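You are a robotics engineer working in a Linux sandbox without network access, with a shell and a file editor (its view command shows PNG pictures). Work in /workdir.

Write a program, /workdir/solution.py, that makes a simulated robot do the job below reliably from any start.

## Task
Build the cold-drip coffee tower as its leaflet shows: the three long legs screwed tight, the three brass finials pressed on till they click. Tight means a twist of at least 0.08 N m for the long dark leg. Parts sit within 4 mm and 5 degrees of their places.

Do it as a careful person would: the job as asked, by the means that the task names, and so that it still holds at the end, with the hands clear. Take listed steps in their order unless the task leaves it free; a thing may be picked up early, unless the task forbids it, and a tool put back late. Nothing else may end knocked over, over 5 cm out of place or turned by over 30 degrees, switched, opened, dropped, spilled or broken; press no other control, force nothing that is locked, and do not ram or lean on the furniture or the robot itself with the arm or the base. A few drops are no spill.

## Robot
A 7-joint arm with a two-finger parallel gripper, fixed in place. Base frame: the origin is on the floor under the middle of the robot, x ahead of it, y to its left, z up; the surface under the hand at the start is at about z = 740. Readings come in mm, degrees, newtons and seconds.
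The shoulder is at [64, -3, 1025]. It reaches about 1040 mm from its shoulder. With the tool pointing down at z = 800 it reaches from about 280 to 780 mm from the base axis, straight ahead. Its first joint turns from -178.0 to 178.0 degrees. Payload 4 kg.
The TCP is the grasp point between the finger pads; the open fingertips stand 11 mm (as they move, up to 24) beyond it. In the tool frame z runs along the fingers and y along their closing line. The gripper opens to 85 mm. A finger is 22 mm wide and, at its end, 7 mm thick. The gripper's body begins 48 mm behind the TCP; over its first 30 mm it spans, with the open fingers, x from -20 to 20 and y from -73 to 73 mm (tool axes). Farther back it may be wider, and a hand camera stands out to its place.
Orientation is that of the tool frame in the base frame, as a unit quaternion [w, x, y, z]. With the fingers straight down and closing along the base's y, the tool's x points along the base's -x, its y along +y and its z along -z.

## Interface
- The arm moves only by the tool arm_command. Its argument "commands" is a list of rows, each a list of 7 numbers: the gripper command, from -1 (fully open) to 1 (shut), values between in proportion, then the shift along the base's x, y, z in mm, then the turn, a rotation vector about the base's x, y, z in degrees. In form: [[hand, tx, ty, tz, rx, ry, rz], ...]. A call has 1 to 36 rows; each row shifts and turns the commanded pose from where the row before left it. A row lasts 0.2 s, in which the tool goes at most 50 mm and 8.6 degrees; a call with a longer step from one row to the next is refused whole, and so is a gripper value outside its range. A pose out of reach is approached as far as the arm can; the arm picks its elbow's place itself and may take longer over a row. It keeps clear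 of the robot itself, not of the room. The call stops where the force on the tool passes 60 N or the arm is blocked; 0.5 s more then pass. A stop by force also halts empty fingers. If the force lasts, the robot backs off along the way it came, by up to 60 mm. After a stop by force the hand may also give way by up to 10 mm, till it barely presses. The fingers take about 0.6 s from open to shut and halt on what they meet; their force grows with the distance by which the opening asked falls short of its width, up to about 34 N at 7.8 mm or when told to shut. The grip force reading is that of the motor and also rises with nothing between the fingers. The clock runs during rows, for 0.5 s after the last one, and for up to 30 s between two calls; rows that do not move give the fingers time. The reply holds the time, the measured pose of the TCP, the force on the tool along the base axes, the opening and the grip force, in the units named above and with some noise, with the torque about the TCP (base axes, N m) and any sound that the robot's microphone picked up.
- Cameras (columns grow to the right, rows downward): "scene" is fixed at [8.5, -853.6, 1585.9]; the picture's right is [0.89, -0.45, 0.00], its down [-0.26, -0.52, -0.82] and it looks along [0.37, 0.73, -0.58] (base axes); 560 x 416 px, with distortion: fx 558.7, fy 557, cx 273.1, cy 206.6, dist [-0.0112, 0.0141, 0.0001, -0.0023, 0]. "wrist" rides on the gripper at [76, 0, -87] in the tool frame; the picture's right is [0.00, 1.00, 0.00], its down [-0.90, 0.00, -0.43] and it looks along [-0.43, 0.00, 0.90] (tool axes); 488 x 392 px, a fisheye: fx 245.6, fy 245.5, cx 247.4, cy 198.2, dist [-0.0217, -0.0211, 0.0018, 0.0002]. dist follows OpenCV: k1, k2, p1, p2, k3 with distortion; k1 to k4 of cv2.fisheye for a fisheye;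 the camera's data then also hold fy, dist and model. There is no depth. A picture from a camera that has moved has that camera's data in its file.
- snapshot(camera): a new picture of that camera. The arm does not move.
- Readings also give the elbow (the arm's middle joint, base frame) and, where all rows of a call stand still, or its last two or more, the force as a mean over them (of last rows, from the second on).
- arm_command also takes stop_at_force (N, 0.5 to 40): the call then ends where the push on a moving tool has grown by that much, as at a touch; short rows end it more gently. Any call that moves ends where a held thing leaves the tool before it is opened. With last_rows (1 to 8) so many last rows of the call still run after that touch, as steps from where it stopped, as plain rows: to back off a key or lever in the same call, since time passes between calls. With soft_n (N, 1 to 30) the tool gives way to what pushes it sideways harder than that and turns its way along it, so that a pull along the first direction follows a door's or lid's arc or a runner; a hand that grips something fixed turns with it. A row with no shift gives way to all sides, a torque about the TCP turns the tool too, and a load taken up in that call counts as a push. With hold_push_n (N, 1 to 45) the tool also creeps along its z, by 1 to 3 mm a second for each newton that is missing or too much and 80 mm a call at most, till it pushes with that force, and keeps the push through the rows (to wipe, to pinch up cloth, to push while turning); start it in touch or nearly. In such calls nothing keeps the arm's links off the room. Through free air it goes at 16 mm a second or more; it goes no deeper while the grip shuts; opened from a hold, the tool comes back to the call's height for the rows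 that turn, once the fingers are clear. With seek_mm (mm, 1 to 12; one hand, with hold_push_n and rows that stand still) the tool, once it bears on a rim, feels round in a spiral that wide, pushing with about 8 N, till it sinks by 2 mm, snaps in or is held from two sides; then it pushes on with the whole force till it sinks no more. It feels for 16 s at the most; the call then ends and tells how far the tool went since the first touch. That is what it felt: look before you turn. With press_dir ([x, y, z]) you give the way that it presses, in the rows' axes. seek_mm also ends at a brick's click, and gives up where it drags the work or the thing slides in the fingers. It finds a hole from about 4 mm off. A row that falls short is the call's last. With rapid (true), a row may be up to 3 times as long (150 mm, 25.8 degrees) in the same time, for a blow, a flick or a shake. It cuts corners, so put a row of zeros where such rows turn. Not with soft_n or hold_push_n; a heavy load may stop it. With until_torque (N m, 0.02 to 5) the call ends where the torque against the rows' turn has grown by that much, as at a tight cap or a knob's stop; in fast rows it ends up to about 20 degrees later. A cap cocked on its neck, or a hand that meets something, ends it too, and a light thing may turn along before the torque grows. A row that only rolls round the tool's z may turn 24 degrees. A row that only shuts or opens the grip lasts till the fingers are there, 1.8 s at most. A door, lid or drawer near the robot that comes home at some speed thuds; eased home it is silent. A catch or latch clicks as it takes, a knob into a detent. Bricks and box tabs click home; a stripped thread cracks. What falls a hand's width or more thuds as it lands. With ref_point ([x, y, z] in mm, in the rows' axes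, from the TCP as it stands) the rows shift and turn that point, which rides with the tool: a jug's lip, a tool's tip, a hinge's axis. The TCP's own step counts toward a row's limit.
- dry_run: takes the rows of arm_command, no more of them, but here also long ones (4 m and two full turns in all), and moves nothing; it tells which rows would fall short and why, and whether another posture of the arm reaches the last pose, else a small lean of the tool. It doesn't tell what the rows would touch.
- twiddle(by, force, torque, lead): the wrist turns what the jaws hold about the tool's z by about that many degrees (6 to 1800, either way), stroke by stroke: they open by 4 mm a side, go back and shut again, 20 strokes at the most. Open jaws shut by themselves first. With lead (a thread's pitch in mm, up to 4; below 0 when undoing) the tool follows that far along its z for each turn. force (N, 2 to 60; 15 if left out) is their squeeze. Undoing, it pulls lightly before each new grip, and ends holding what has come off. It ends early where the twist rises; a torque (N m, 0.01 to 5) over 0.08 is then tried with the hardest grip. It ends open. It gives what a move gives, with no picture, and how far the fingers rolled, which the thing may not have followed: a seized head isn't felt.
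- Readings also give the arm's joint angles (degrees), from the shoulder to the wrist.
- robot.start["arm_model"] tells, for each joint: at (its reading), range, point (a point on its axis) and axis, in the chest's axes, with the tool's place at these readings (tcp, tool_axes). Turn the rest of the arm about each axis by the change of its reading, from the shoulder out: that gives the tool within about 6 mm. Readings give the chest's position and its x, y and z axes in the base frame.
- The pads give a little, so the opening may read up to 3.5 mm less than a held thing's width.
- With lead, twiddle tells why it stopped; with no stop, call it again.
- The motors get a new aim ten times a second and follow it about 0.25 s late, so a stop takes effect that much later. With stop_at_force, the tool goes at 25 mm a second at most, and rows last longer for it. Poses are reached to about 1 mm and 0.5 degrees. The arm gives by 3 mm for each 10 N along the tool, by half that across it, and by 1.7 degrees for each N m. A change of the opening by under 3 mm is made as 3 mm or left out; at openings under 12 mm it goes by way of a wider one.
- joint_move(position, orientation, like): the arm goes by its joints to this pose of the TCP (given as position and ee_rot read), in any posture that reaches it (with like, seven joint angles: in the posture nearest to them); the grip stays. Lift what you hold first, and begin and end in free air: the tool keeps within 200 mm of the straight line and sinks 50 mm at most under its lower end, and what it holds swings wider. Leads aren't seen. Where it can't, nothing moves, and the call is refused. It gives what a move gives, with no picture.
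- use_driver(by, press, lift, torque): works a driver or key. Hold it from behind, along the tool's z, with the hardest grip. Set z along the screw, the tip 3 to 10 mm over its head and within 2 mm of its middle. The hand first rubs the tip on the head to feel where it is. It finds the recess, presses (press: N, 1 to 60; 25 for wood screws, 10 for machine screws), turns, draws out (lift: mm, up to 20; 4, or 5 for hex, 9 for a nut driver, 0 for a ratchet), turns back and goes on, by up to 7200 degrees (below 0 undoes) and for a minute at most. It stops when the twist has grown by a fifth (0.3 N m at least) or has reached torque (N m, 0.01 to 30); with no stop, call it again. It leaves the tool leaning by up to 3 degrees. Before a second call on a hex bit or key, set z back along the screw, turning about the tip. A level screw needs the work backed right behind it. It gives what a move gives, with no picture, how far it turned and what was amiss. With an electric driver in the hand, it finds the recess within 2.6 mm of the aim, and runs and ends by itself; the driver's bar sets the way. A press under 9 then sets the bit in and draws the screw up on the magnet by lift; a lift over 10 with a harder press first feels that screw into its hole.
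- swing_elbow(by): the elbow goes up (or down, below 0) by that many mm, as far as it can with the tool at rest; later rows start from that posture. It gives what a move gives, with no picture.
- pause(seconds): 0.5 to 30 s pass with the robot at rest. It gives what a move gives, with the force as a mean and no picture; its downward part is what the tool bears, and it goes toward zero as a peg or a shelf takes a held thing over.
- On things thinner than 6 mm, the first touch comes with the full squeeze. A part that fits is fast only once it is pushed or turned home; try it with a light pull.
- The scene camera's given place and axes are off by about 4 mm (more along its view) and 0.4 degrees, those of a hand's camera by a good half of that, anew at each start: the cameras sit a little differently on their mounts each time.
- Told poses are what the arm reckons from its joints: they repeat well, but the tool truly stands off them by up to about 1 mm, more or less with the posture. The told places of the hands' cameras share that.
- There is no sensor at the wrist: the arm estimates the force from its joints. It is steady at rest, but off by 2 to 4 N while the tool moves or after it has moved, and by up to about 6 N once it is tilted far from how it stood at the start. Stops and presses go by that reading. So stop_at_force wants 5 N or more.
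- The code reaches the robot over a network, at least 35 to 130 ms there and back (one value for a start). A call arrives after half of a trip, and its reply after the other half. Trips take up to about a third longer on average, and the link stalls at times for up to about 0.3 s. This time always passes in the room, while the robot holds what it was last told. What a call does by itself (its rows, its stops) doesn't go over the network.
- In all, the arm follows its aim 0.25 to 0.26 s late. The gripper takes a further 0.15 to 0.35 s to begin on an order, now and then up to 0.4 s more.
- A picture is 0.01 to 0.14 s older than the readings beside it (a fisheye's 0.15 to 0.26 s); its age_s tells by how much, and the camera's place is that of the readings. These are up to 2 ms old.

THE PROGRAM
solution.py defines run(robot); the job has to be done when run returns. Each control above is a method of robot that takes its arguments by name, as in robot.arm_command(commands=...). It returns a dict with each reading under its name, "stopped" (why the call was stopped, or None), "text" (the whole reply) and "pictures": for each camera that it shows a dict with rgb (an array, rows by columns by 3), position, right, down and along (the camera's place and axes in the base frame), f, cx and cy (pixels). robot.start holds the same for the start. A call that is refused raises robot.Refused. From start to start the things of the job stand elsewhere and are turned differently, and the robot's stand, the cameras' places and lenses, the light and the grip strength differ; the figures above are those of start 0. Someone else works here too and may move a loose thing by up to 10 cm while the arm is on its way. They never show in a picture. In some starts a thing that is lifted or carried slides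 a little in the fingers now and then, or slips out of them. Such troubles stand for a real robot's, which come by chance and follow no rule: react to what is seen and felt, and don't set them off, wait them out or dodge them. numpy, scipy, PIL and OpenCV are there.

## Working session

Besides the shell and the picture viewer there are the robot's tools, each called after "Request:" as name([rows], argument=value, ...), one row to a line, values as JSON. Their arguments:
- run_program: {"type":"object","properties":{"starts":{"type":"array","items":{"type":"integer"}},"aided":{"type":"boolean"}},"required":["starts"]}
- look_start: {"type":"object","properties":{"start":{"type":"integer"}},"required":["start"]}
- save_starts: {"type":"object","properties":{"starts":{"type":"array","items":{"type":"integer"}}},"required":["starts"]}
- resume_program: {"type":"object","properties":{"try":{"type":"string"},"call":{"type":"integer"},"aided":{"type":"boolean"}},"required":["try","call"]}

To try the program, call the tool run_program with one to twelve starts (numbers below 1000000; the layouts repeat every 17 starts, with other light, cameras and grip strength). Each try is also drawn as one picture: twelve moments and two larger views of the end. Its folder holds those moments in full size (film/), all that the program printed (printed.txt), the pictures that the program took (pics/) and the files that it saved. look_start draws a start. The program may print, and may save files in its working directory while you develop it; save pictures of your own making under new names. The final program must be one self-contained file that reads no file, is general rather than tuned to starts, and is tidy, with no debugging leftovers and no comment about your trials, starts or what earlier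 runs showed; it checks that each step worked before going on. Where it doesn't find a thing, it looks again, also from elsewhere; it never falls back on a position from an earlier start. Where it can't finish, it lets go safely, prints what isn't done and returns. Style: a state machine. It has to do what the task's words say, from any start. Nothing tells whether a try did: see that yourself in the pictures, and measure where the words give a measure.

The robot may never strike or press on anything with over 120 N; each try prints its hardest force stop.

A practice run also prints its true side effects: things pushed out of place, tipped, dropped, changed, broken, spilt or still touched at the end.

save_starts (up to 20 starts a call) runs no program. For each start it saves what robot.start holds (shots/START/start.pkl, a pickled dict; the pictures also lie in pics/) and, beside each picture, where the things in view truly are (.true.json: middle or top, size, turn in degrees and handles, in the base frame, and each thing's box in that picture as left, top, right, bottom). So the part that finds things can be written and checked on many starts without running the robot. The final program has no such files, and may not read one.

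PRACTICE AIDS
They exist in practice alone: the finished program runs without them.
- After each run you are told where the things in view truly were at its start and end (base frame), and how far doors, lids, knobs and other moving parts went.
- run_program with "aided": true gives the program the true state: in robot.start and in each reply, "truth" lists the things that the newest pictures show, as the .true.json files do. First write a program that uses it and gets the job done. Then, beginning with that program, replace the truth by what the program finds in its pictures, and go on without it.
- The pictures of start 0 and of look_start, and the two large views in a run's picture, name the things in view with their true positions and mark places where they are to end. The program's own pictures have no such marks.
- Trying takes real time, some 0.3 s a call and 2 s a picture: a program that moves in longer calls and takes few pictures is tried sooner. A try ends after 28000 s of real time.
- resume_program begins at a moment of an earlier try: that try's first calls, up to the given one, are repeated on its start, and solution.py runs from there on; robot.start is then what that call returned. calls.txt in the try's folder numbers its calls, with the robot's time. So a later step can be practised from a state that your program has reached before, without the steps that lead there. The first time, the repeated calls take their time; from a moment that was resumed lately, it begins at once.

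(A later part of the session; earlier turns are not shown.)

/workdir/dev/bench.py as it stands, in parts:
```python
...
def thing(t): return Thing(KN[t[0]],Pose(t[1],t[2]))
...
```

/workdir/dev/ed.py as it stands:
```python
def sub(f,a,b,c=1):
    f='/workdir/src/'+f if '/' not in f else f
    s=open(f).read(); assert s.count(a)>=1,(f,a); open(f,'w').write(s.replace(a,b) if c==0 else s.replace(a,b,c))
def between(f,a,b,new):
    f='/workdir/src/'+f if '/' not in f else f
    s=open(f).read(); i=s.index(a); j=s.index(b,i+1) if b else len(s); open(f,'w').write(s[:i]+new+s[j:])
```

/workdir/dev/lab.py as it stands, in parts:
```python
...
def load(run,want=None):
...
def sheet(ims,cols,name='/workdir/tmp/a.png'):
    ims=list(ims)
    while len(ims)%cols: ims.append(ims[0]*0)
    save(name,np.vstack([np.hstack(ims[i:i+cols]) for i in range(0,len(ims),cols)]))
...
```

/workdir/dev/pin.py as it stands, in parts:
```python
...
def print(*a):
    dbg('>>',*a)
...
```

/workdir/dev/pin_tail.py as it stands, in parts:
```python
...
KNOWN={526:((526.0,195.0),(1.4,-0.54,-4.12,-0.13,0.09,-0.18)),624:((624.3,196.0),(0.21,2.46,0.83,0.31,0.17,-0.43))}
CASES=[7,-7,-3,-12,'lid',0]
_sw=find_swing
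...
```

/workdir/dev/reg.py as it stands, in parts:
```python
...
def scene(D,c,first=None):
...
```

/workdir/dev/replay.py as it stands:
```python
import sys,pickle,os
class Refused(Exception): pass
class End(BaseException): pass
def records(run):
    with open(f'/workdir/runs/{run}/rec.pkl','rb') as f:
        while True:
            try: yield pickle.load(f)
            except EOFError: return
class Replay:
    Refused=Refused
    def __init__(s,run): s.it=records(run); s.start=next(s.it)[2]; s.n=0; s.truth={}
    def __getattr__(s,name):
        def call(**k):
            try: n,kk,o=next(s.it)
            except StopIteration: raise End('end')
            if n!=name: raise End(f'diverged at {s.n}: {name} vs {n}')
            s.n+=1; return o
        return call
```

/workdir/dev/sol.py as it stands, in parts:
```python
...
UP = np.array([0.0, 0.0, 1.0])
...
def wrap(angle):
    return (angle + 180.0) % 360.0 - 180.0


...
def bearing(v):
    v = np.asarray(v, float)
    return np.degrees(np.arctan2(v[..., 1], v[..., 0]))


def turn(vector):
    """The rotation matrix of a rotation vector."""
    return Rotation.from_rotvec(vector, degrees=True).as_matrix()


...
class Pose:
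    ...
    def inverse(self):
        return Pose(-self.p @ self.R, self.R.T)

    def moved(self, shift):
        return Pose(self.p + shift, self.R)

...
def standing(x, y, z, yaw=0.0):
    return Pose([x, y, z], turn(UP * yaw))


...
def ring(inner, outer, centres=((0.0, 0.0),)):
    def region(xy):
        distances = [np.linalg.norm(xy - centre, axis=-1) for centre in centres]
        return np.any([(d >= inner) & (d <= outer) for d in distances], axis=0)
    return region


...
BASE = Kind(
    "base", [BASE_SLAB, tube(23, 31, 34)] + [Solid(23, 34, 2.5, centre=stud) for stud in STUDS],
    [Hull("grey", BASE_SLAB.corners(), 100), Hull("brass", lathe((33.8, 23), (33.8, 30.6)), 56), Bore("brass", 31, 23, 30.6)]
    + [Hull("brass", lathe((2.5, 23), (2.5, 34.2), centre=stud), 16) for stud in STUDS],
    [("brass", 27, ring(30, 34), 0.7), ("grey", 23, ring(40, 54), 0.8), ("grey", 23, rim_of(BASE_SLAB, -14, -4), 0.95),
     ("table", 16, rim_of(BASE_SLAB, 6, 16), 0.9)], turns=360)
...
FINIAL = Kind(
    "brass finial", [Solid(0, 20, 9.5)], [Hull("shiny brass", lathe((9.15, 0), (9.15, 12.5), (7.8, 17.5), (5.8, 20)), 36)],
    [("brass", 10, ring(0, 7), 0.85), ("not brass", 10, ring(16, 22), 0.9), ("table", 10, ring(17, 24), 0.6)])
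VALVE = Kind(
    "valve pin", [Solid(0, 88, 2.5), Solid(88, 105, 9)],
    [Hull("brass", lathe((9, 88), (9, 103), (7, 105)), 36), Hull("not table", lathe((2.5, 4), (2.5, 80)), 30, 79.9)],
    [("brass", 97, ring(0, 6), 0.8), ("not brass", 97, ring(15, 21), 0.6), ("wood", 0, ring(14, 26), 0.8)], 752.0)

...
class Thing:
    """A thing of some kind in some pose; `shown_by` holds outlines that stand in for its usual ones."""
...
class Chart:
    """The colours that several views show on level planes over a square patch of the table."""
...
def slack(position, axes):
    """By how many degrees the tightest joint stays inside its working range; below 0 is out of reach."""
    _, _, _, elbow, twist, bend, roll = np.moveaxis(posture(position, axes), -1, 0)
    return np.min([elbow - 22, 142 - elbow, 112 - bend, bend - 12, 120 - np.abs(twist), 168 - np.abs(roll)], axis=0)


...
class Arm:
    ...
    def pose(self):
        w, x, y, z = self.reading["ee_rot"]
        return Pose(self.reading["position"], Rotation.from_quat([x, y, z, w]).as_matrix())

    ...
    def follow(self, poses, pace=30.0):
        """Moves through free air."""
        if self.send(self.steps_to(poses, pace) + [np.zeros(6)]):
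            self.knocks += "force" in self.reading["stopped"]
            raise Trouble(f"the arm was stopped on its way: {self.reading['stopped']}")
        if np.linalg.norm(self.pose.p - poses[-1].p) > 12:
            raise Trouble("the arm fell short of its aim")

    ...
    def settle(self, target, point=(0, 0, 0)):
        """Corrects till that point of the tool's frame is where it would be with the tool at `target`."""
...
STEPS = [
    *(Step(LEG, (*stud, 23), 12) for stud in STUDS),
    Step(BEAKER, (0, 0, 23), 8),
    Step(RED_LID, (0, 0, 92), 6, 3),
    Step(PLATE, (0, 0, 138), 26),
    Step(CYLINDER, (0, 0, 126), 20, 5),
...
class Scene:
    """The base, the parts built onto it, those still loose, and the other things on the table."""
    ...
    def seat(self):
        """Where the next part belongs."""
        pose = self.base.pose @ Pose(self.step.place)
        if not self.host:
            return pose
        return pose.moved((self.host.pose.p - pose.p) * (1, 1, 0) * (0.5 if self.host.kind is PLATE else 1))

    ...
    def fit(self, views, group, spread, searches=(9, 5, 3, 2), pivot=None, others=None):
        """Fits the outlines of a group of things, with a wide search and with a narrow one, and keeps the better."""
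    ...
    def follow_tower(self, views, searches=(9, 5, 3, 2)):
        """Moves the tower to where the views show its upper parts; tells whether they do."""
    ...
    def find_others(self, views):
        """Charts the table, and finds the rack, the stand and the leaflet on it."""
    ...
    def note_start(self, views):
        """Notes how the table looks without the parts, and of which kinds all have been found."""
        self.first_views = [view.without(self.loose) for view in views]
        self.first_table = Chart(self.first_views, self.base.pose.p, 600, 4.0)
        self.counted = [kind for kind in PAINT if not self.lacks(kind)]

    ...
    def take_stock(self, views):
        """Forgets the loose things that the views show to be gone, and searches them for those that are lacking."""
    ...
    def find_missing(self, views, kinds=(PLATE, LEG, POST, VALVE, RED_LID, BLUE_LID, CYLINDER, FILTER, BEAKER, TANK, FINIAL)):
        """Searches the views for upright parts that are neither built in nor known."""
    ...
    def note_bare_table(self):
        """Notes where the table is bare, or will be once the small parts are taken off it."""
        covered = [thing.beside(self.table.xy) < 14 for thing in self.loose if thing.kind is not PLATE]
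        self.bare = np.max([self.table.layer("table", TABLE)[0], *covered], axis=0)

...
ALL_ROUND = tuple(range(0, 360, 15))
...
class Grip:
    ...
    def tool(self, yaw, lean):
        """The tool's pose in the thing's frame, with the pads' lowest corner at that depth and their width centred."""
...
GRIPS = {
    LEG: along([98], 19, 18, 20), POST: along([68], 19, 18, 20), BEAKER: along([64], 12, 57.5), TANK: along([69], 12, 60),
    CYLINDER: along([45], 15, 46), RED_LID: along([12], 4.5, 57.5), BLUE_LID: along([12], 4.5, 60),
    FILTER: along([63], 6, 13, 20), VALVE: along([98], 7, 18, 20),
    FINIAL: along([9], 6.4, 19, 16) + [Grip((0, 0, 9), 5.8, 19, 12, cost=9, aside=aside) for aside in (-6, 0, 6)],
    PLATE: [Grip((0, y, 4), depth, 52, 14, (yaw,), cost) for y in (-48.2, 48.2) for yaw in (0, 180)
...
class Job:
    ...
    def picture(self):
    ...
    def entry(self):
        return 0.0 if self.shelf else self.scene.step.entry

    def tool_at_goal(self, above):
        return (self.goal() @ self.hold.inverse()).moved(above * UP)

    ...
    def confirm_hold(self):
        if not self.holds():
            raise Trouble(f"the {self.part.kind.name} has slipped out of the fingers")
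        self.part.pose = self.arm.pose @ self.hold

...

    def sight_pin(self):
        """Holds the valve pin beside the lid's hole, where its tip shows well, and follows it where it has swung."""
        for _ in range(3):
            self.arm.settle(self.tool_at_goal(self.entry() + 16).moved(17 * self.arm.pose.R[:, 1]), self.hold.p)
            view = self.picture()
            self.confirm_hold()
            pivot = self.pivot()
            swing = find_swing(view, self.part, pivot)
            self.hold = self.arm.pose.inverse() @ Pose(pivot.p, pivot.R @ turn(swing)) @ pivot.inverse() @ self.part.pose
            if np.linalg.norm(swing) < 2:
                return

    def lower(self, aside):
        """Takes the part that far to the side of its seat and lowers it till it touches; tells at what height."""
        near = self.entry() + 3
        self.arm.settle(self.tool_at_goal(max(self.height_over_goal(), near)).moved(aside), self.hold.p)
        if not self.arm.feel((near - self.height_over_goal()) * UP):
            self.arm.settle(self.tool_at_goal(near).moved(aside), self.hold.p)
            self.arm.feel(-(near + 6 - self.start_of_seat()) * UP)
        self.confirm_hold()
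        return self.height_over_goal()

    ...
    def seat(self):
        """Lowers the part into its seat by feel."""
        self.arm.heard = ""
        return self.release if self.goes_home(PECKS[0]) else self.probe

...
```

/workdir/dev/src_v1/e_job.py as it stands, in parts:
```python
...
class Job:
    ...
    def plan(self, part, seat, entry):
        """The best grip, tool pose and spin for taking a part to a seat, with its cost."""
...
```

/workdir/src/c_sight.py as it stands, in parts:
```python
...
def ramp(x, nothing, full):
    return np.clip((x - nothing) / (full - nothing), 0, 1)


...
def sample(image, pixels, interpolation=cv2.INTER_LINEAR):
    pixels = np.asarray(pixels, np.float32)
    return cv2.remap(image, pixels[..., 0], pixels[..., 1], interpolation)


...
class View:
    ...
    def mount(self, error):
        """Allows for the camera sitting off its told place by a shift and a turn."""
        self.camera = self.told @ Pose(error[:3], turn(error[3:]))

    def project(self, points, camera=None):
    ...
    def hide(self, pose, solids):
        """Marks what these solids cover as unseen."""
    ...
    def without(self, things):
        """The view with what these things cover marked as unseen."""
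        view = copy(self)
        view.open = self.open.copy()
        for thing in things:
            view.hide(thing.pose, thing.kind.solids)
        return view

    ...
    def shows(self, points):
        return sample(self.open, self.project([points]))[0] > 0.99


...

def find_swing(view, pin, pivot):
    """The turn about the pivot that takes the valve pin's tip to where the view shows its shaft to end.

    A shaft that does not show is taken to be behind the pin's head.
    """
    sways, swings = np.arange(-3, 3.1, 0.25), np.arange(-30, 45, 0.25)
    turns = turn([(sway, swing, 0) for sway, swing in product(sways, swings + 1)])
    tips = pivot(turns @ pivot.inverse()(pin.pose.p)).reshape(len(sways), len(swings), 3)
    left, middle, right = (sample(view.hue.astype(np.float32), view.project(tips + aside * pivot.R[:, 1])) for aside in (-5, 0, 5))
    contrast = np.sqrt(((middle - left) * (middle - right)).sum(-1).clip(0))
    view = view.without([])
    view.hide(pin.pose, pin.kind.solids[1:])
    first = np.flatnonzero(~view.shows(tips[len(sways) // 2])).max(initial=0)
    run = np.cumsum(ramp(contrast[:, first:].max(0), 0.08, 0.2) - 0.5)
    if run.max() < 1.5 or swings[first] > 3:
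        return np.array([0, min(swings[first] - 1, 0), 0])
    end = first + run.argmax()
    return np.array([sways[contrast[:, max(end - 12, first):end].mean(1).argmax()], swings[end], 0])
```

View /workdir/tmp/a.png

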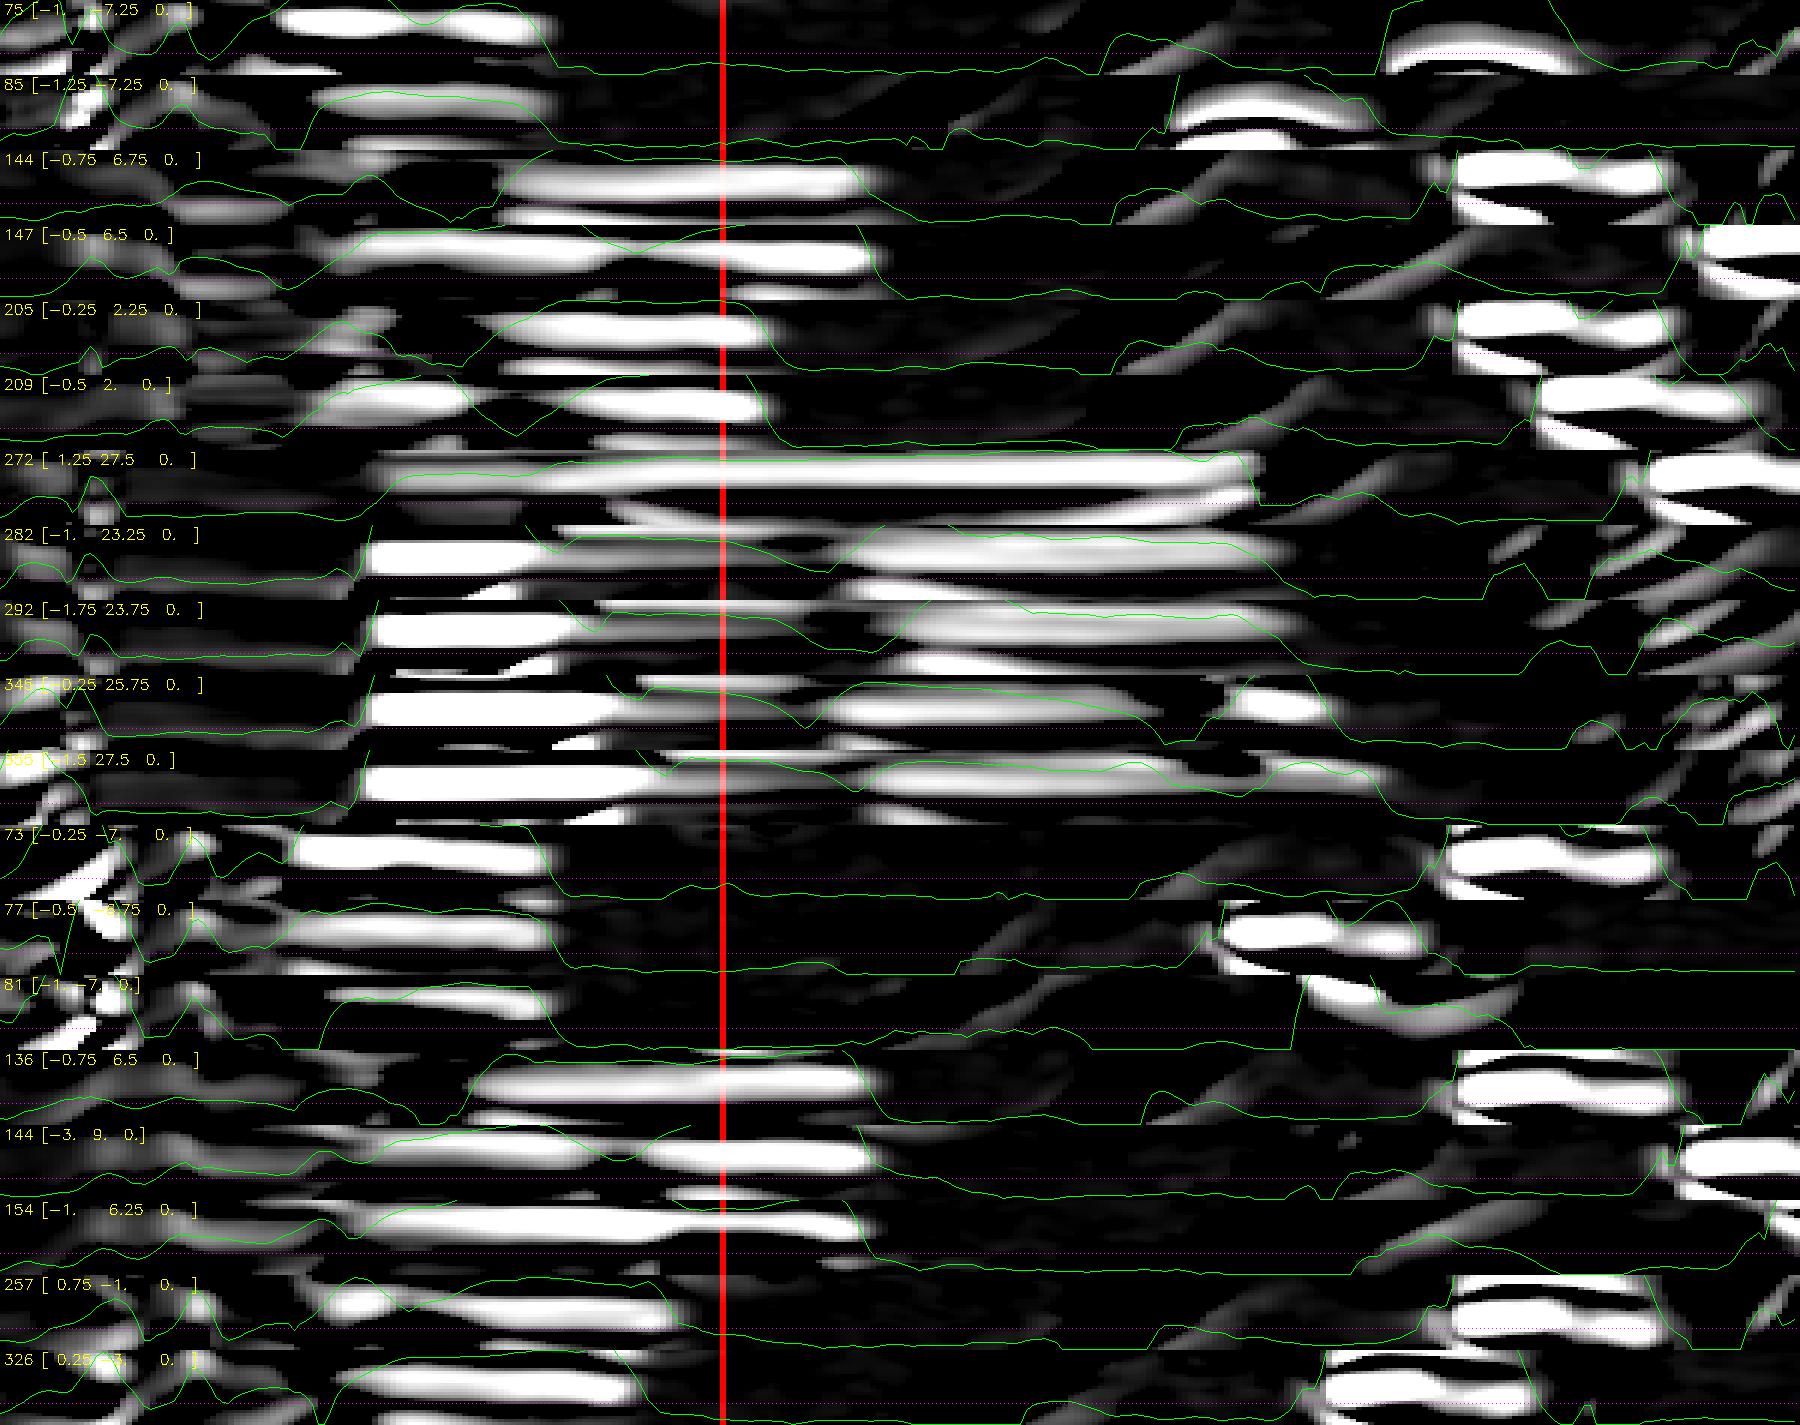

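```bash
cd /workdir/dev; cat > /tmp/e.py <<'E'
from ed import *
between('c_sight.py','def find_swing(',None,'''def find_swing(view, pin, pivot):
    """The turn about the pivot that takes the valve pin's tip to where the view shows its shaft to end.

    A shaft that does not show is taken to have just gone behind the pin's head.
    """
    eye, swings = pivot.inverse()(view.camera.p), np.arange(-30, 30, 0.25)
    edge_on = np.degrees(np.arctan2(eye[0], eye[2]))
    sways = np.outer(np.arange(-3, 3.1, 0.25), swings - edge_on) / max(-edge_on, 20)
    turns = np.dstack(np.broadcast_arrays(sways, swings, 0))
    tips = pivot(turn(turns.reshape(-1, 3) + (0, 1, 0)) @ pivot.inverse()(pin.pose.p)).reshape(turns.shape)
    left, middle, right = (sample(np.float32(view.hue), view.project(tips + k * pivot.R[:, 1])) for k in (-5, 0, 5))
    contrast = np.sqrt(((middle - left) * (middle - right)).sum(-1).clip(0)) * sample(view.open, view.project(tips))
    view.hide(pin.pose, pin.kind.solids[1:])
    first = np.argmax(view.shows(tips[len(tips) // 2]) & (swings > edge_on))
    runs = np.cumsum(ramp(contrast[:, first:], 0.05, 0.3) - 0.4, 1).max(0)
    if runs.max() < 1.5 or swings[first] > 3:
        return np.array([0, min(swings[first] - 1, 0), 0])
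    end = first + runs.argmax()
    return turns[contrast[:, max(end - 12, first):end].mean(1).argmax(), end]
''')
between('g_job.py','    def sight_pin(self):','    def lower(','''    def come_within_reach(self):
        """Turns the goal about its axis where the arm could not otherwise hold the part straight over it."""
        rests = [standing(0, 0, 0, spin) @ self.plan.rest for spin in sorted(wrap(np.array(ALL_ROUND)), key=abs)]
        tools = [(self.scene.seat() @ rest @ self.hold.inverse()).moved((self.entry() + 16) * UP) for rest in rests]
        best = np.argmax([min(slack(tool.p, tool.R), -3) for tool in tools])
        if best:
            self.plan.rest = rests[best]
            self.arm.follow([tools[best]])

    def sight_pin(self):
        """Holds the valve pin beside the lid's hole, where its tip shows well, and follows it where it has swung."""
        for _ in range(3):
            self.arm.settle(self.tool_at_goal(self.entry() + 16).moved(17 * self.arm.pose.R[:, 1]), self.hold.p)
            view = self.picture().without(thing for thing in self.scene.built if thing.kind is FINIAL)
            self.confirm_hold()
            pivot = self.pivot()
            swing = find_swing(view, self.part, pivot)
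            self.hold = self.arm.pose.inverse() @ Pose(pivot.p, pivot.R @ turn(swing)) @ pivot.inverse() @ self.part.pose
            self.come_within_reach()
            if np.linalg.norm(swing) < 2:
                return

''')
sub('/workdir/dev/pin_tail.py',"CASES=[7,-7,-3,-12,'lid',0]","CASES=[-12,5,'lid',0]")
E
PYTHONPATH=. python /tmp/e.py; cat ../src/[a-z]_*.py > sol.py; cat > t67.py <<'E'
from t60 import *
import sol
for run,N in (('032_start5',(75,85,144,147,205,209,272,282,292,345,355)),('031_start5',(73,77,81,136,144,154,257,326,395))):
  V=load(run,lambda n,*a: n in N)
  for n,v in V.items():
    v.mount(np.array((1.4,-0.54,-4.12,-0.13,0.09,-0.18)))
    v=v.without([Thing(FINIAL,standing(*p,979.5)) for p in ((584,196),(492,135),(490,255))])
    g=GRIPS[VALVE][0]; pin=Thing(VALVE,v.tool@g.tool(0,8).inverse()); pivot=Pose(pin.pose(g.middle),pin.pose.R@turn(UP*180))
    print(run,n,sol.find_swing(v,pin,pivot))
for v in list(load('029_start14',lambda n,step,state,part: step==17 and state in('carry',)).values())[-1:]:
    lean=np.degrees(np.arcsin(v.tool.R[2,0])); g=GRIPS[VALVE][0]
    pin=Thing(VALVE,v.tool@g.tool(0,lean).inverse()); pivot=standing(*pin.pose(g.middle),bearing(v.tool.R[:,1])-90)
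    print(v.run,v.n,round(lean),sol.find_swing(v,pin,pivot))
E
python t67.py
```

```text
032_start5 75 [-1.1  -7.25  0.  ]
032_start5 85 [-1.45 -7.5   0.  ]
032_start5 144 [-0.93  6.5   0.  ]
032_start5 147 [-0.61  6.25  0.  ]
032_start5 205 [-0.53  1.75  0.  ]
032_start5 209 [-1.05  1.25  0.  ]
032_start5 272 [ 0.91 22.25  0.  ]
032_start5 282 [-0.93 23.25  0.  ]
032_start5 292 [-1.86 23.5   0.  ]
032_start5 345 [-0.48 25.5   0.  ]
032_start5 355 [-1.51 27.5   0.  ]
031_start5 73 [-0.37 -7.25  0.  ]
031_start5 77 [-0.74 -7.    0.  ]
031_start5 81 [-1.1  -7.25  0.  ]
031_start5 136 [-0.61  6.25  0.  ]
031_start5 144 [-0.61  5.75  0.  ]
031_start5 154 [-1.22  6.    0.  ]
031_start5 257 [ 0.69 -2.    0.  ]
031_start5 326 [ 0.22 -3.5   0.  ]
031_start5 395 [  0.   -14.25   0.  ]
029_start14 1383 41 [0 0 0]
```

```bash
cd /workdir/dev; cat > /tmp/e.py <<'E'
from ed import *
sub('c_sight.py','+ (0, 1, 0)) @','+ (0, 0.7, 0)) @')
sub('c_sight.py','''    view.hide(pin.pose, pin.kind.solids[1:])
    first = np.argmax(view.shows(''','''    head = Thing(replace(VALVE, solids=VALVE.solids[1:]), pin.pose)
    first = np.argmax(view.without([head]).shows(''')
E
PYTHONPATH=. python /tmp/e.py; cat hook.py pin_tail.py > pin.py; ./build.sh pin; python t67.py | head -4
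```

```text
032_start5 75 [-1.11 -7.    0.  ]
032_start5 85 [-1.47 -7.25  0.  ]
032_start5 144 [-0.94  6.75  0.  ]
032_start5 147 [-0.62  6.5   0.  ]
```

Request:
resume_program(try="029_start5", call=1661, aided=true)

```text
start 5: the program ran to its end; ended at 4194 s after 492 calls; force stops 0; side effects: none; picture: runs/033_start5/film.png
truly, at the start (base frame, mm): walnut plate middle [378.0, 504.0, 762.0], turned -86.0 degrees; walnut plate middle [548.0, 515.0, 762.0], turned -86.0 degrees; short black post middle [513.0, 13.0, 806.0], turned -91.0 degrees; short black post middle [512.0, -42.0, 806.0], turned -91.0 degrees; short black post middle [510.0, -97.0, 806.0], turned -91.0 degrees; red banded beaker middle [503.0, 360.0, 777.0], turned 71.0 degrees; red funnel lid middle [350.0, 118.0, 747.0], turned 116.0 degrees; green flanged cylinder middle [399.0, 209.0, 769.0], turned 8.0 degrees; stalked filter disc middle [596.0, -169.0, 775.0], turned -166.0 degrees; blue banded tank middle [409.0, 356.0, 780.0], turned 162.0 degrees; blue tank lid middle [425.0, -150.0, 747.0], turned -87.0 degrees; valve pin middle [413.0, 1.0, 804.0], turned -63.0 degrees; long dark leg middle [582.0, 12.0, 824.0], turned -91.0 degrees; brass finial middle [429.0, 144.0, 750.0], turned -75.0 degrees; long dark leg middle [581.0, -43.0, 824.0], turned -91.0 degrees; brass finial middle [321.0, -139.0, 750.0], turned -115.0 degrees
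truly, at the end (base frame, mm): walnut plate middle [538.0, 196.0, 975.0], turned 90.0 degrees; walnut plate middle [538.0, 196.0, 882.0], turned -90.0 degrees; short black post middle [584.0, 196.0, 938.0], turned -135.0 degrees; short black post middle [491.0, 135.0, 938.0], turned -17.0 degrees; short black post middle [490.0, 256.0, 938.0], turned -47.0 degrees; red banded beaker middle [526.0, 195.0, 800.0], turned 27.0 degrees; green flanged cylinder middle [526.0, 196.0, 895.0], turned -39.0 degrees; stalked filter disc middle [526.0, 197.0, 905.0], turned -136.0 degrees; blue banded tank middle [526.0, 196.0, 1003.0], turned 136.0 degrees; blue tank lid middle [526.0, 196.0, 1045.0], turned -60.0 degrees; valve pin middle [526.0, 196.0, 1017.0], turned 132.0 degrees; long dark leg middle [584.0, 196.0, 834.0], turned -113.0 degrees; brass finial middle [490.0, 256.0, 990.0], turned 13.0 degrees; long dark leg middle [491.0, 135.0, 834.0], turned -15.0 degrees; brass finial middle [491.0, 135.0, 990.0], turned -69.0 degrees; long dark leg middle [490.0, 255.0, 834.0], turned -46.0 degrees
```

```bash
cd /workdir; grep -vE 'match ' runs/033_start5/log.txt | cut -c1-190 | grep -vE ' (grasp|release|carry) ' | head -90
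```

```text
tower 0.12193045765161514 [530.5 205.5 971. ] 0.0 True
=========== CASE -12
#35 t=3268 [17] prepare valve pin [ 296.3 -507.5 1130.1] j 
    plan grip (0, 0, 98) yaw 0 lean 8 -> [525.9 195.9 964.5] tilt 0 yaw 15 lean 8 1.6s
#61 t=3318 [17] seat valve pin [ 524.5  195.3 1203.4] j [  5  27 -39  48  20 102 -19]
    swing [-0.7 12.2  0. ] # 71
    swing [-0.2 -0.5  0. ] # 76
    #81 arm_command {'stop_at_force': 7.0} [527.3, 197.5, 1080.5] F [0.6, -1.4, 1.2] o 17.9 ["stopped in row 24: touch 
#83 t=3359 [17] check valve pin [ 527.3  197.5 1080.5] j 
    true-est [ 0.8 -0.5  0. ] z [964.0, 1069.0] tilt 0
#91 t=3376 [17] accept valve pin [ 521.7  182.6 1151.8] j 
=========== CASE 5
#91 t=3376 [17] prepare valve pin [ 521.7  182.6 1151.8] j 
    plan grip (0, 0, 98) yaw 15 lean 8 -> [526.  196.2 964.5] tilt 0 yaw 15 lean 8 1.6s
#114 t=3408 [17] seat valve pin [ 524.   195.7 1204.1] j [ 17  23 -13  49   7 100 -11]
    swing [-0.4 -4.8  0. ] # 117
    swing [ 0.  -0.2  0. ] # 122
    #136 arm_command {'stop_at_force': 7.0} [523.7, 195.1, 1080.7] F [0.4, -0.8, -1.2] o 17.9 ["stopped in row 26: touch 
#138 t=3450 [17] check valve pin [ 523.7  195.2 1080.7] j 
    true-est [ 1.3 -0.4 -0. ] z [964.0, 1069.0] tilt 0
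#146 t=3465 [17] accept valve pin [ 523.   183.5 1151.3] j 
=========== CASE lid
#146 t=3465 [17] prepare valve pin [ 523.   183.5 1151.3] j 
    plan grip (0, 0, 98) yaw 16 lean 8 -> [526.3 196.3 964.5] tilt 0 yaw 16 lean 8 1.6s
    #177 arm_command {'stop_at_force': 7.0} [503.8, 188.9, 1078.0] F [-1.5, -0.3, -0.1] o 17.6 ["stopped in row 7: touch 
#179 t=3520 [17] check valve pin [ 503.8  189.  1078.1] j 
>> trouble the valve pin is not to be seen in its place
#197 t=3560 [17] recover valve pin [ 533.5  184.6 1151.8] j 
#199 t=3564 [17] search valve pin [ 534.   185.  1201.5] j 
    loose 1 missing [] ['rack', 'stand', 'leaflet']
#210 t=3587 [17] prepare valve pin [ 517.8  135.3 1234.3] j 
>> trouble the valve pin is not where it was
#217 t=3602 [17] recover valve pin [ 435.8   48.7 1039.3] j 
#219 t=3605 [17] search valve pin [ 435.4   48.6 1089.1] j 
    identify valve pin from [426.6 206.3 985.7] score 0.45 middle [ 482.2  155.1 1015.5] tilt 127 heading 109 6.8s true-est [75.8 48.9 38.5] z [1033.0, 1075.0] tilt 80
    identify valve pin from [410.7 318.  892.7] score 0.38 middle [448.1 306.6 892.7] tilt 86 heading -142 6.3s true-est [ 109.9 -102.6  161.3] z [1033.0, 1075.0] tilt 80
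    identify valve pin from [451.1 208.6 985.7] score 0.45 middle [ 482.2  155.1 1015.5] tilt 127 heading 109 6.7s true-est [75.8 48.9 38.5] z [1033.0, 1075.0] tilt 80
    loose 1 missing [] ['rack', 'stand', 'leaflet']
#229 t=3626 [17] survey valve pin [ 435.5   44.1 1027.3] j 
    identify valve pin from [ 560.8  206.2 1058.5] score 0.20 middle [491.  235.6 892.8] tilt 84 heading -19 10.0s true-est [ 67.  -31.6 161.2] z [1033.0, 1075.0] tilt 80
    identify valve pin from [ 464.4  179.9 1104.5] score 0.28 middle [ 489.3  185.3 1098.9] tilt 29 heading -177 5.7s true-est [ 68.7  18.7 -44.9] z [1033.0, 1075.0] tilt 80
    identify valve pin from [ 554.4  251.9 1104.5] score 0.23 middle [ 537.6  221.9 1096.8] tilt 33 heading 56 6.4s true-est [ 20.4 -17.9 -42.8] z [1033.0, 1075.0] tilt 80
    loose 1 missing [] ['rack', 'stand', 'leaflet']
#265 t=3692 [17] prepare valve pin [ 297.  -508.  1129.7] j 
>> trouble the valve pin is not where it was
#274 t=3742 [17] recover valve pin [ 452.9  135.8 1328.9] j 
#276 t=3745 [17] search valve pin [ 452.4  136.1 1375. ] j 
    loose 1 missing [] ['rack', 'stand', 'leaflet']
#286 t=3760 [17] survey valve pin [ 452.9  135.6 1316.3] j 
    identify valve pin from [ 560.7  206.2 1058.5] score 0.27 middle [522.8 218.4 938.7] tilt 180 heading 0 9.6s true-est [ 35.2 -14.4 115.3] z [1033.0, 1075.0] tilt 80
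    identify valve pin from [ 554.3  251.8 1104.5] score 0.26 middle [ 532.7  221.2 1097.7] tilt 32 heading 53 6.5s true-est [ 25.3 -17.2 -43.7] z [1033.0, 1075.0] tilt 80
    identify valve pin from [410.3   2.8 812.5] score 0.13 middle [418.2  -7.4 792.9] tilt 23 heading 102 6.4s true-est [139.8 211.4 261.1] z [1033.0, 1075.0] tilt 80
    loose 1 missing [] ['rack', 'stand', 'leaflet']
#322 t=3801 [17] prepare valve pin [ 296.4 -507.8 1130.4] j 
    identify valve pin from [522.8 218.4 938.7] score 0.14 middle [508.9 165.  892.7] tilt 86 heading 70 12.5s true-est [62.1 35.  92.3] z [972.0, 999.0] tilt 86
>> trouble the valve pin is not where it was
#334 t=3863 [17] recover valve pin [ 503.4  243.2 1056.7] j 
#336 t=3877 [17] search valve pin [ 503.2  243.2 1107.1] j 
    loose 1 missing [] ['rack', 'stand', 'leaflet']
#347 t=3903 [17] survey valve pin [ 454.7  241.1 1098.8] j 
    identify valve pin from [569.6 205.4 985.7] score 0.88 middle [570.7 200.5 985.7] tilt 86 heading -81 12.0s true-est [ 0.3 -0.5 -0.7] z [972.0, 999.0] tilt 86
    identify valve pin from [ 577.2  158.9 1058.5] score 0.13 middle [508.2 164.  902.3] tilt 75 heading -33 6.5s true-est [62.8 36.  82.7] z [972.0, 999.0] tilt 86
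    identify valve pin from [584.3 155.9 938.7] score 0.79 middle [570.7 200.4 985.7] tilt 86 heading -81 11.4s true-est [ 0.3 -0.4 -0.7] z [972.0, 999.0] tilt 86
    loose 1 missing [] ['rack', 'stand', 'leaflet']
#383 t=3945 [17] prepare valve pin [ 297.  -507.6 1129.9] j 
    identify valve pin from [570.7 200.5 985.7] score 0.71 middle [570.4 200.5 985.7] tilt 86 heading -81 10.7s true-est [ 0.6 -0.5 -0.7] z [972.0, 999.0] tilt 86
    plan grip (0, 0, 96) yaw -81 lean -45 -> [525.8 196.4 977.5] tilt 0 yaw 30 lean 41 2.3s
#410 t=4044 [17] draw_out valve pin [ 578.8  151.4 1006.3] j 
#417 t=4056 [17] seat valve pin [ 511.8  187.9 1193.8] j [-25  -3 -39  96 -17  48  23]
    swing [0 0 0] # 420
    #427 arm_command {'stop_at_force': 7.0} [511.2, 187.9, 1077.4] F [0.9, -0.1, -0.7] o 17.6 ["stopped in row 18: touch 
    #428 arm_command {'hold_push_n': 10} [511.7, 188.2, 1077.2] F [-0.3, -1.8, 9.6] o 17.6 ['mean force: [-0.26, -1.46, 8.82]'] 
#430 t=4089 [17] check valve pin [ 511.4  188.2 1077.5] j 
    true-est [ 0.5 -0.7 -0. ] z [964.0, 1069.0] tilt 0
#438 t=4105 [17] accept valve pin [ 520.3  182.9 1157.9] j 
=========== CASE 0
#438 t=4105 [17] prepare valve pin [ 520.3  182.9 1157.9] j 
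    plan grip (0, 0, 98) yaw 16 lean 8 -> [526.  196.6 964.5] tilt 0 yaw 16 lean 8 1.8s
#460 t=4136 [17] seat valve pin [ 524.1  196.  1204.3] j [ 19  23  -8  49   5 100 -10]
    swing [-0.2 -0.2  0. ] # 470
    #482 arm_command {'stop_at_force': 7.0} [524.1, 196.0, 1081.1] F [-0.1, -2.5, 0.3] o 17.9 ["stopped in row 25: touch 
#484 t=4180 [17] check valve pin [ 524.1  196.1 1081.1] j 
    true-est [ 0.4 -0.5 -0. ] z [964.0, 1069.0] tilt 0
#492 t=4194 [17] accept valve pin [ 521.2  183.6 1150.7] j 
```

```bash
cd /workdir/dev; cat > t68.py <<'E'
from lab import *
import sol
mount=np.array((1.4,-0.54,-4.12,-0.13,0.09,-0.18))
A=load('033_start5',lambda n,*a: n<35 or 199<n<210 or 219<n<265 or 276<n<286)
for v in A.values(): v.mount(mount)
def scene():
    V=[v for n,v in A.items() if n<35]
    sc=Scene(); sc.base=Thing(BASE,standing(526,196,740,0))
    for st in STEPS[:17]: sc.built.append(Thing(st.kind,sc.seat()))
    sc.follow_tower(V,(14,9,5,3,2)); sc.find_others(V); sc.find_missing(V); sc.note_bare_table(); sc.note_start(V); return sc
sc=scene(); print([ (t.kind.name,t.pose.p) for t in sc.others+sc.loose])
_r=Scene.refine
def refine(s,views,thing,*a,**k):
    p=thing.pose.p; r=s.fit(views,[thing],(8,8,0,0,0,4),(6,4,2)); print('   refine',thing.kind.name,p,r.met,r.shown); return _r(s,views,thing,*a,**k)
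Scene.refine=refine
_f=Chart.find
def find(s,*a,**k):
    r=_f(s,*a,**k); print('  find',[(round(l,2),p.p) for l,p in r]); return r
Chart.find=find
if __name__=='__main__':
  for a,b in ((0,35),(199,210),(219,229),(229,265),(276,286)):
    sc.loose=[]; print(a,b); sc.find_missing([v for n,v in A.items() if a<n<b],[VALVE]); print([t.pose.p for t in sc.loose])
E
python t68.py; cat > t64.py <<'E'
from lab import *
V=load('033_start5',lambda n,*a: 199<n<210 or 322<n<334)
sheet([v.picture['rgb'] for v in V.values()],3); print(list(V))
E
python t64.py
```

```text
[('rack', array([545.76, -44.92, 740.  ])), ('stand', array([414.25,   1.59, 740.  ])), ('leaflet', array([703.95, 369.94, 740.  ])), ('valve pin', array([412.67,   0.83, 752.  ]))]
0 35
  find [(1.08, array([414.95,   2.94, 752.  ])), (0.69, array([408.95, -13.06, 752.  ])), (0.48, array([424.95,  16.94, 752.  ]))]
   refine valve pin [414.95   2.94 752.  ] 92 125
   refine valve pin [408.95 -13.06 752.  ] 32 148
   refine valve pin [424.95  16.94 752.  ] 38 165
[array([412.67,   0.83, 752.  ])]
199 210
  find [(1.03, array([422.95,  10.94, 752.  ])), (0.48, array([440.95,  14.94, 752.  ])), (0.43, array([412.95,  24.94, 752.  ]))]
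   refine valve pin [422.95  10.94 752.  ] 48 126
   refine valve pin [440.95  14.94 752.  ] 34 125
   refine valve pin [412.95  24.94 752.  ] 44 126
[array([425.52,  10.13, 752.  ])]
219 229
  find [(0.91, array([426.95,  -3.06, 752.  ])), (0.63, array([410.95, -15.06, 752.  ])), (0.5, array([432.95,  12.94, 752.  ]))]
   refine valve pin [426.95  -3.06 752.  ] 32 124
   refine valve pin [410.95 -15.06 752.  ] 24 124
   refine valve pin [432.95  12.94 752.  ] 26 124
[]
229 265
  find [(0.67, array([408.95,   8.94, 752.  ])), (0.49, array([424.95,  14.94, 752.  ])), (0.48, array([410.95, -13.06, 752.  ]))]
   refine valve pin [408.95   8.94 752.  ] 42 159
   refine valve pin [424.95  14.94 752.  ] 29 176
   refine valve pin [410.95 -13.06 752.  ] 35 170
[]
276 286
  find [(1.09, array([412.95,   0.94, 752.  ])), (0.66, array([428.95,   6.94, 752.  ])), (0.62, array([402.95,  14.94, 752.  ]))]
   refine valve pin [412.95   0.94 752.  ] 64 84
   refine valve pin [428.95   6.94 752.  ] 57 113
   refine valve pin [402.95  14.94 752.  ] 60 114
[array([414.33,   4.72, 752.  ])]
[204, 207, 328, 331]
```

View /workdir/tmp/a.png

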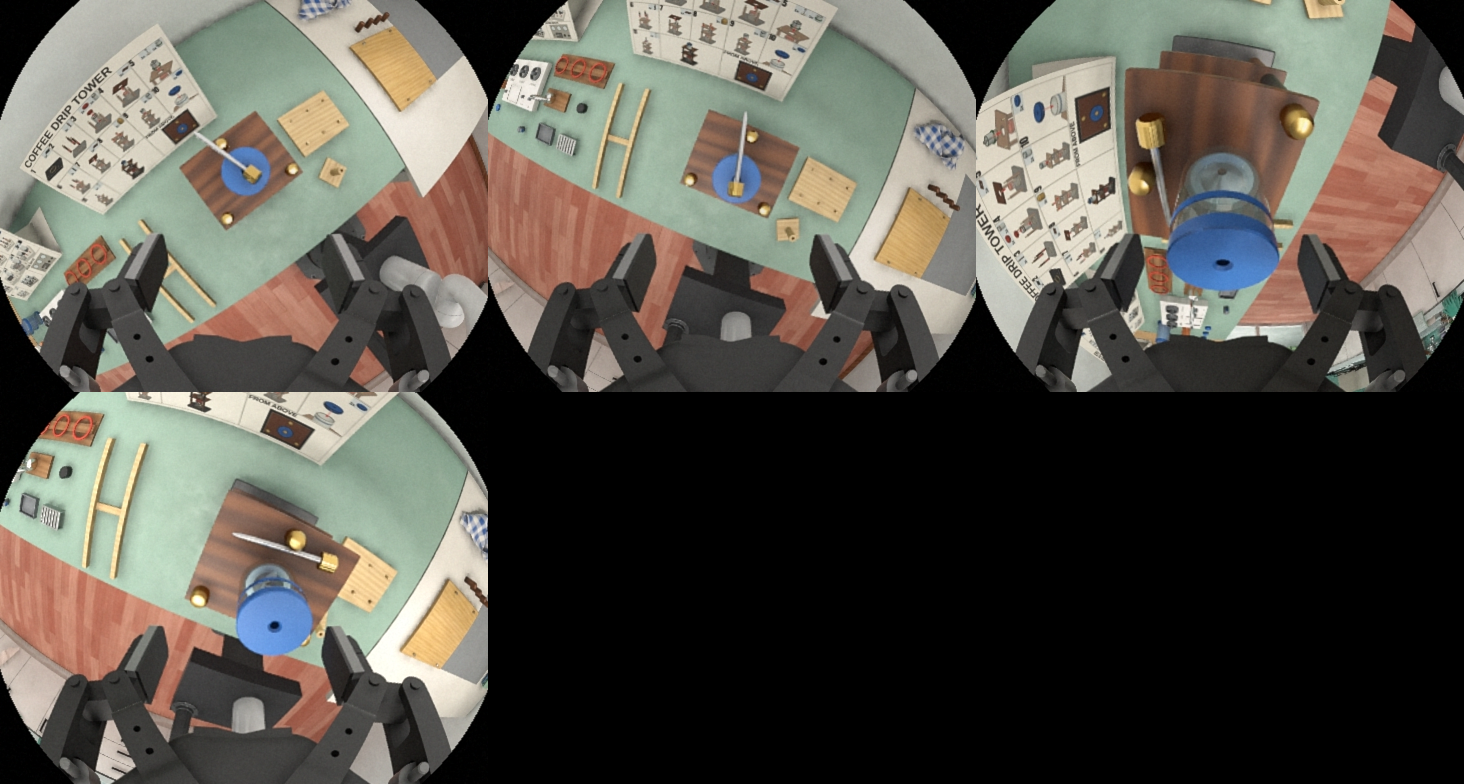

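```bash
cd /workdir/dev; cat > /tmp/e.py <<'E'
from ed import *
sub('b_shapes.py','[("brass", 97, ring(0, 6), 0.8), ("not brass", 97, ring(15, 21), 0.6),','[("gold", 97, ring(0, 6), 0.7), ("not gold", 97, ring(15, 21), 0.8),')
E
PYTHONPATH=. python /tmp/e.py; cat ../src/[a-z]_*.py > sol.py; python t68.py; cat > t69.py <<'E'
from t68 import *
import t41
V=[v for n,v in load('033_start5',lambda n,*a: 199<n<=210).items()]
for v in V: v.mount(mount)
print(len(V)); sc.loose=[]; sc.upset[VALVE]=np.array([526,196,1017.]); sc.take_stock(V); print([(t.middle,t.pose.tilt) for t in sc.loose])
E
python t69.py; cat t39.py
```

```text
[('rack', array([545.76, -44.92, 740.  ])), ('stand', array([414.25,   1.59, 740.  ])), ('leaflet', array([703.95, 369.94, 740.  ])), ('valve pin', array([412.67,   0.83, 752.  ]))]
0 35
  find [(1.12, array([414.95,   2.94, 752.  ])), (0.45, array([408.95, -13.06, 752.  ])), (0.29, array([400.95,  12.94, 752.  ]))]
   refine valve pin [414.95   2.94 752.  ] 92 125
   refine valve pin [408.95 -13.06 752.  ] 32 148
[array([412.67,   0.83, 752.  ])]
199 210
  find [(0.57, array([426.95,   6.94, 752.  ])), (0.36, array([412.95,  16.94, 752.  ])), (0.31, array([432.95,  28.94, 752.  ]))]
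   refine valve pin [426.95   6.94 752.  ] 42 126
   refine valve pin [412.95  16.94 752.  ] 51 126
   refine valve pin [432.95  28.94 752.  ] 44 126
[array([408.55,   9.75, 752.  ])]
219 229
  find [(0.44, array([436.95,   2.94, 752.  ])), (0.34, array([420.95,  -3.06, 752.  ])), (0.2, array([422.95,  14.94, 752.  ]))]
   refine valve pin [436.95   2.94 752.  ] 34 124
   refine valve pin [420.95  -3.06 752.  ] 36 107
[]
229 265
  find [(0.35, array([404.95,   8.94, 752.  ])), (0.25, array([436.95,  16.94, 752.  ])), (0.21, array([418.95,  18.94, 752.  ]))]
   refine valve pin [404.95   8.94 752.  ] 46 164
[]
276 286
  find [(0.76, array([410.95,  -1.06, 752.  ])), (0.56, array([426.95,   4.94, 752.  ])), (0.56, array([400.95,  12.94, 752.  ]))]
   refine valve pin [410.95  -1.06 752.  ] 64 84
   refine valve pin [426.95   4.94 752.  ] 56 111
   refine valve pin [400.95  12.94 752.  ] 59 113
[array([414.29,   4.73, 752.  ])]
[('rack', array([545.76, -44.92, 740.  ])), ('stand', array([414.25,   1.59, 740.  ])), ('leaflet', array([703.95, 369.94, 740.  ])), ('valve pin', array([412.67,   0.83, 752.  ]))]
3
  find [(0.5, array([418.95,   6.94, 752.  ])), (0.39, array([430.95,  26.94, 752.  ])), (0.35, array([436.95,   8.94, 752.  ]))]
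   refine valve pin [418.95   6.94 752.  ] 74 172
   refine valve pin [430.95  26.94 752.  ] 62 188
   refine valve pin [436.95   8.94 752.  ] 38 169
[(array([424.65,   9.7 , 804.5 ]), 0.0)]
from lab import *
for run in sys.argv[1:]:
    V=list(load(run,lambda n,step,state,part: n<80 and state in('survey','calibrate')).values())
    sc=Scene(); l,p=Chart(V[:11],(520,0),680,4.0).find(BASE)[0]; sc.base=Thing(BASE,p); sc.refine(V[11:14],sc.base)
    sc.find_others(V); sc.find_missing(V); sc.note_rest()
    far=max(np.linalg.norm(t.pose.p[:2]-SHOULDER[:2]) for t in sc.loose)
    print(run,len(sc.loose),len(sc.others),round(far),flush=True)
```

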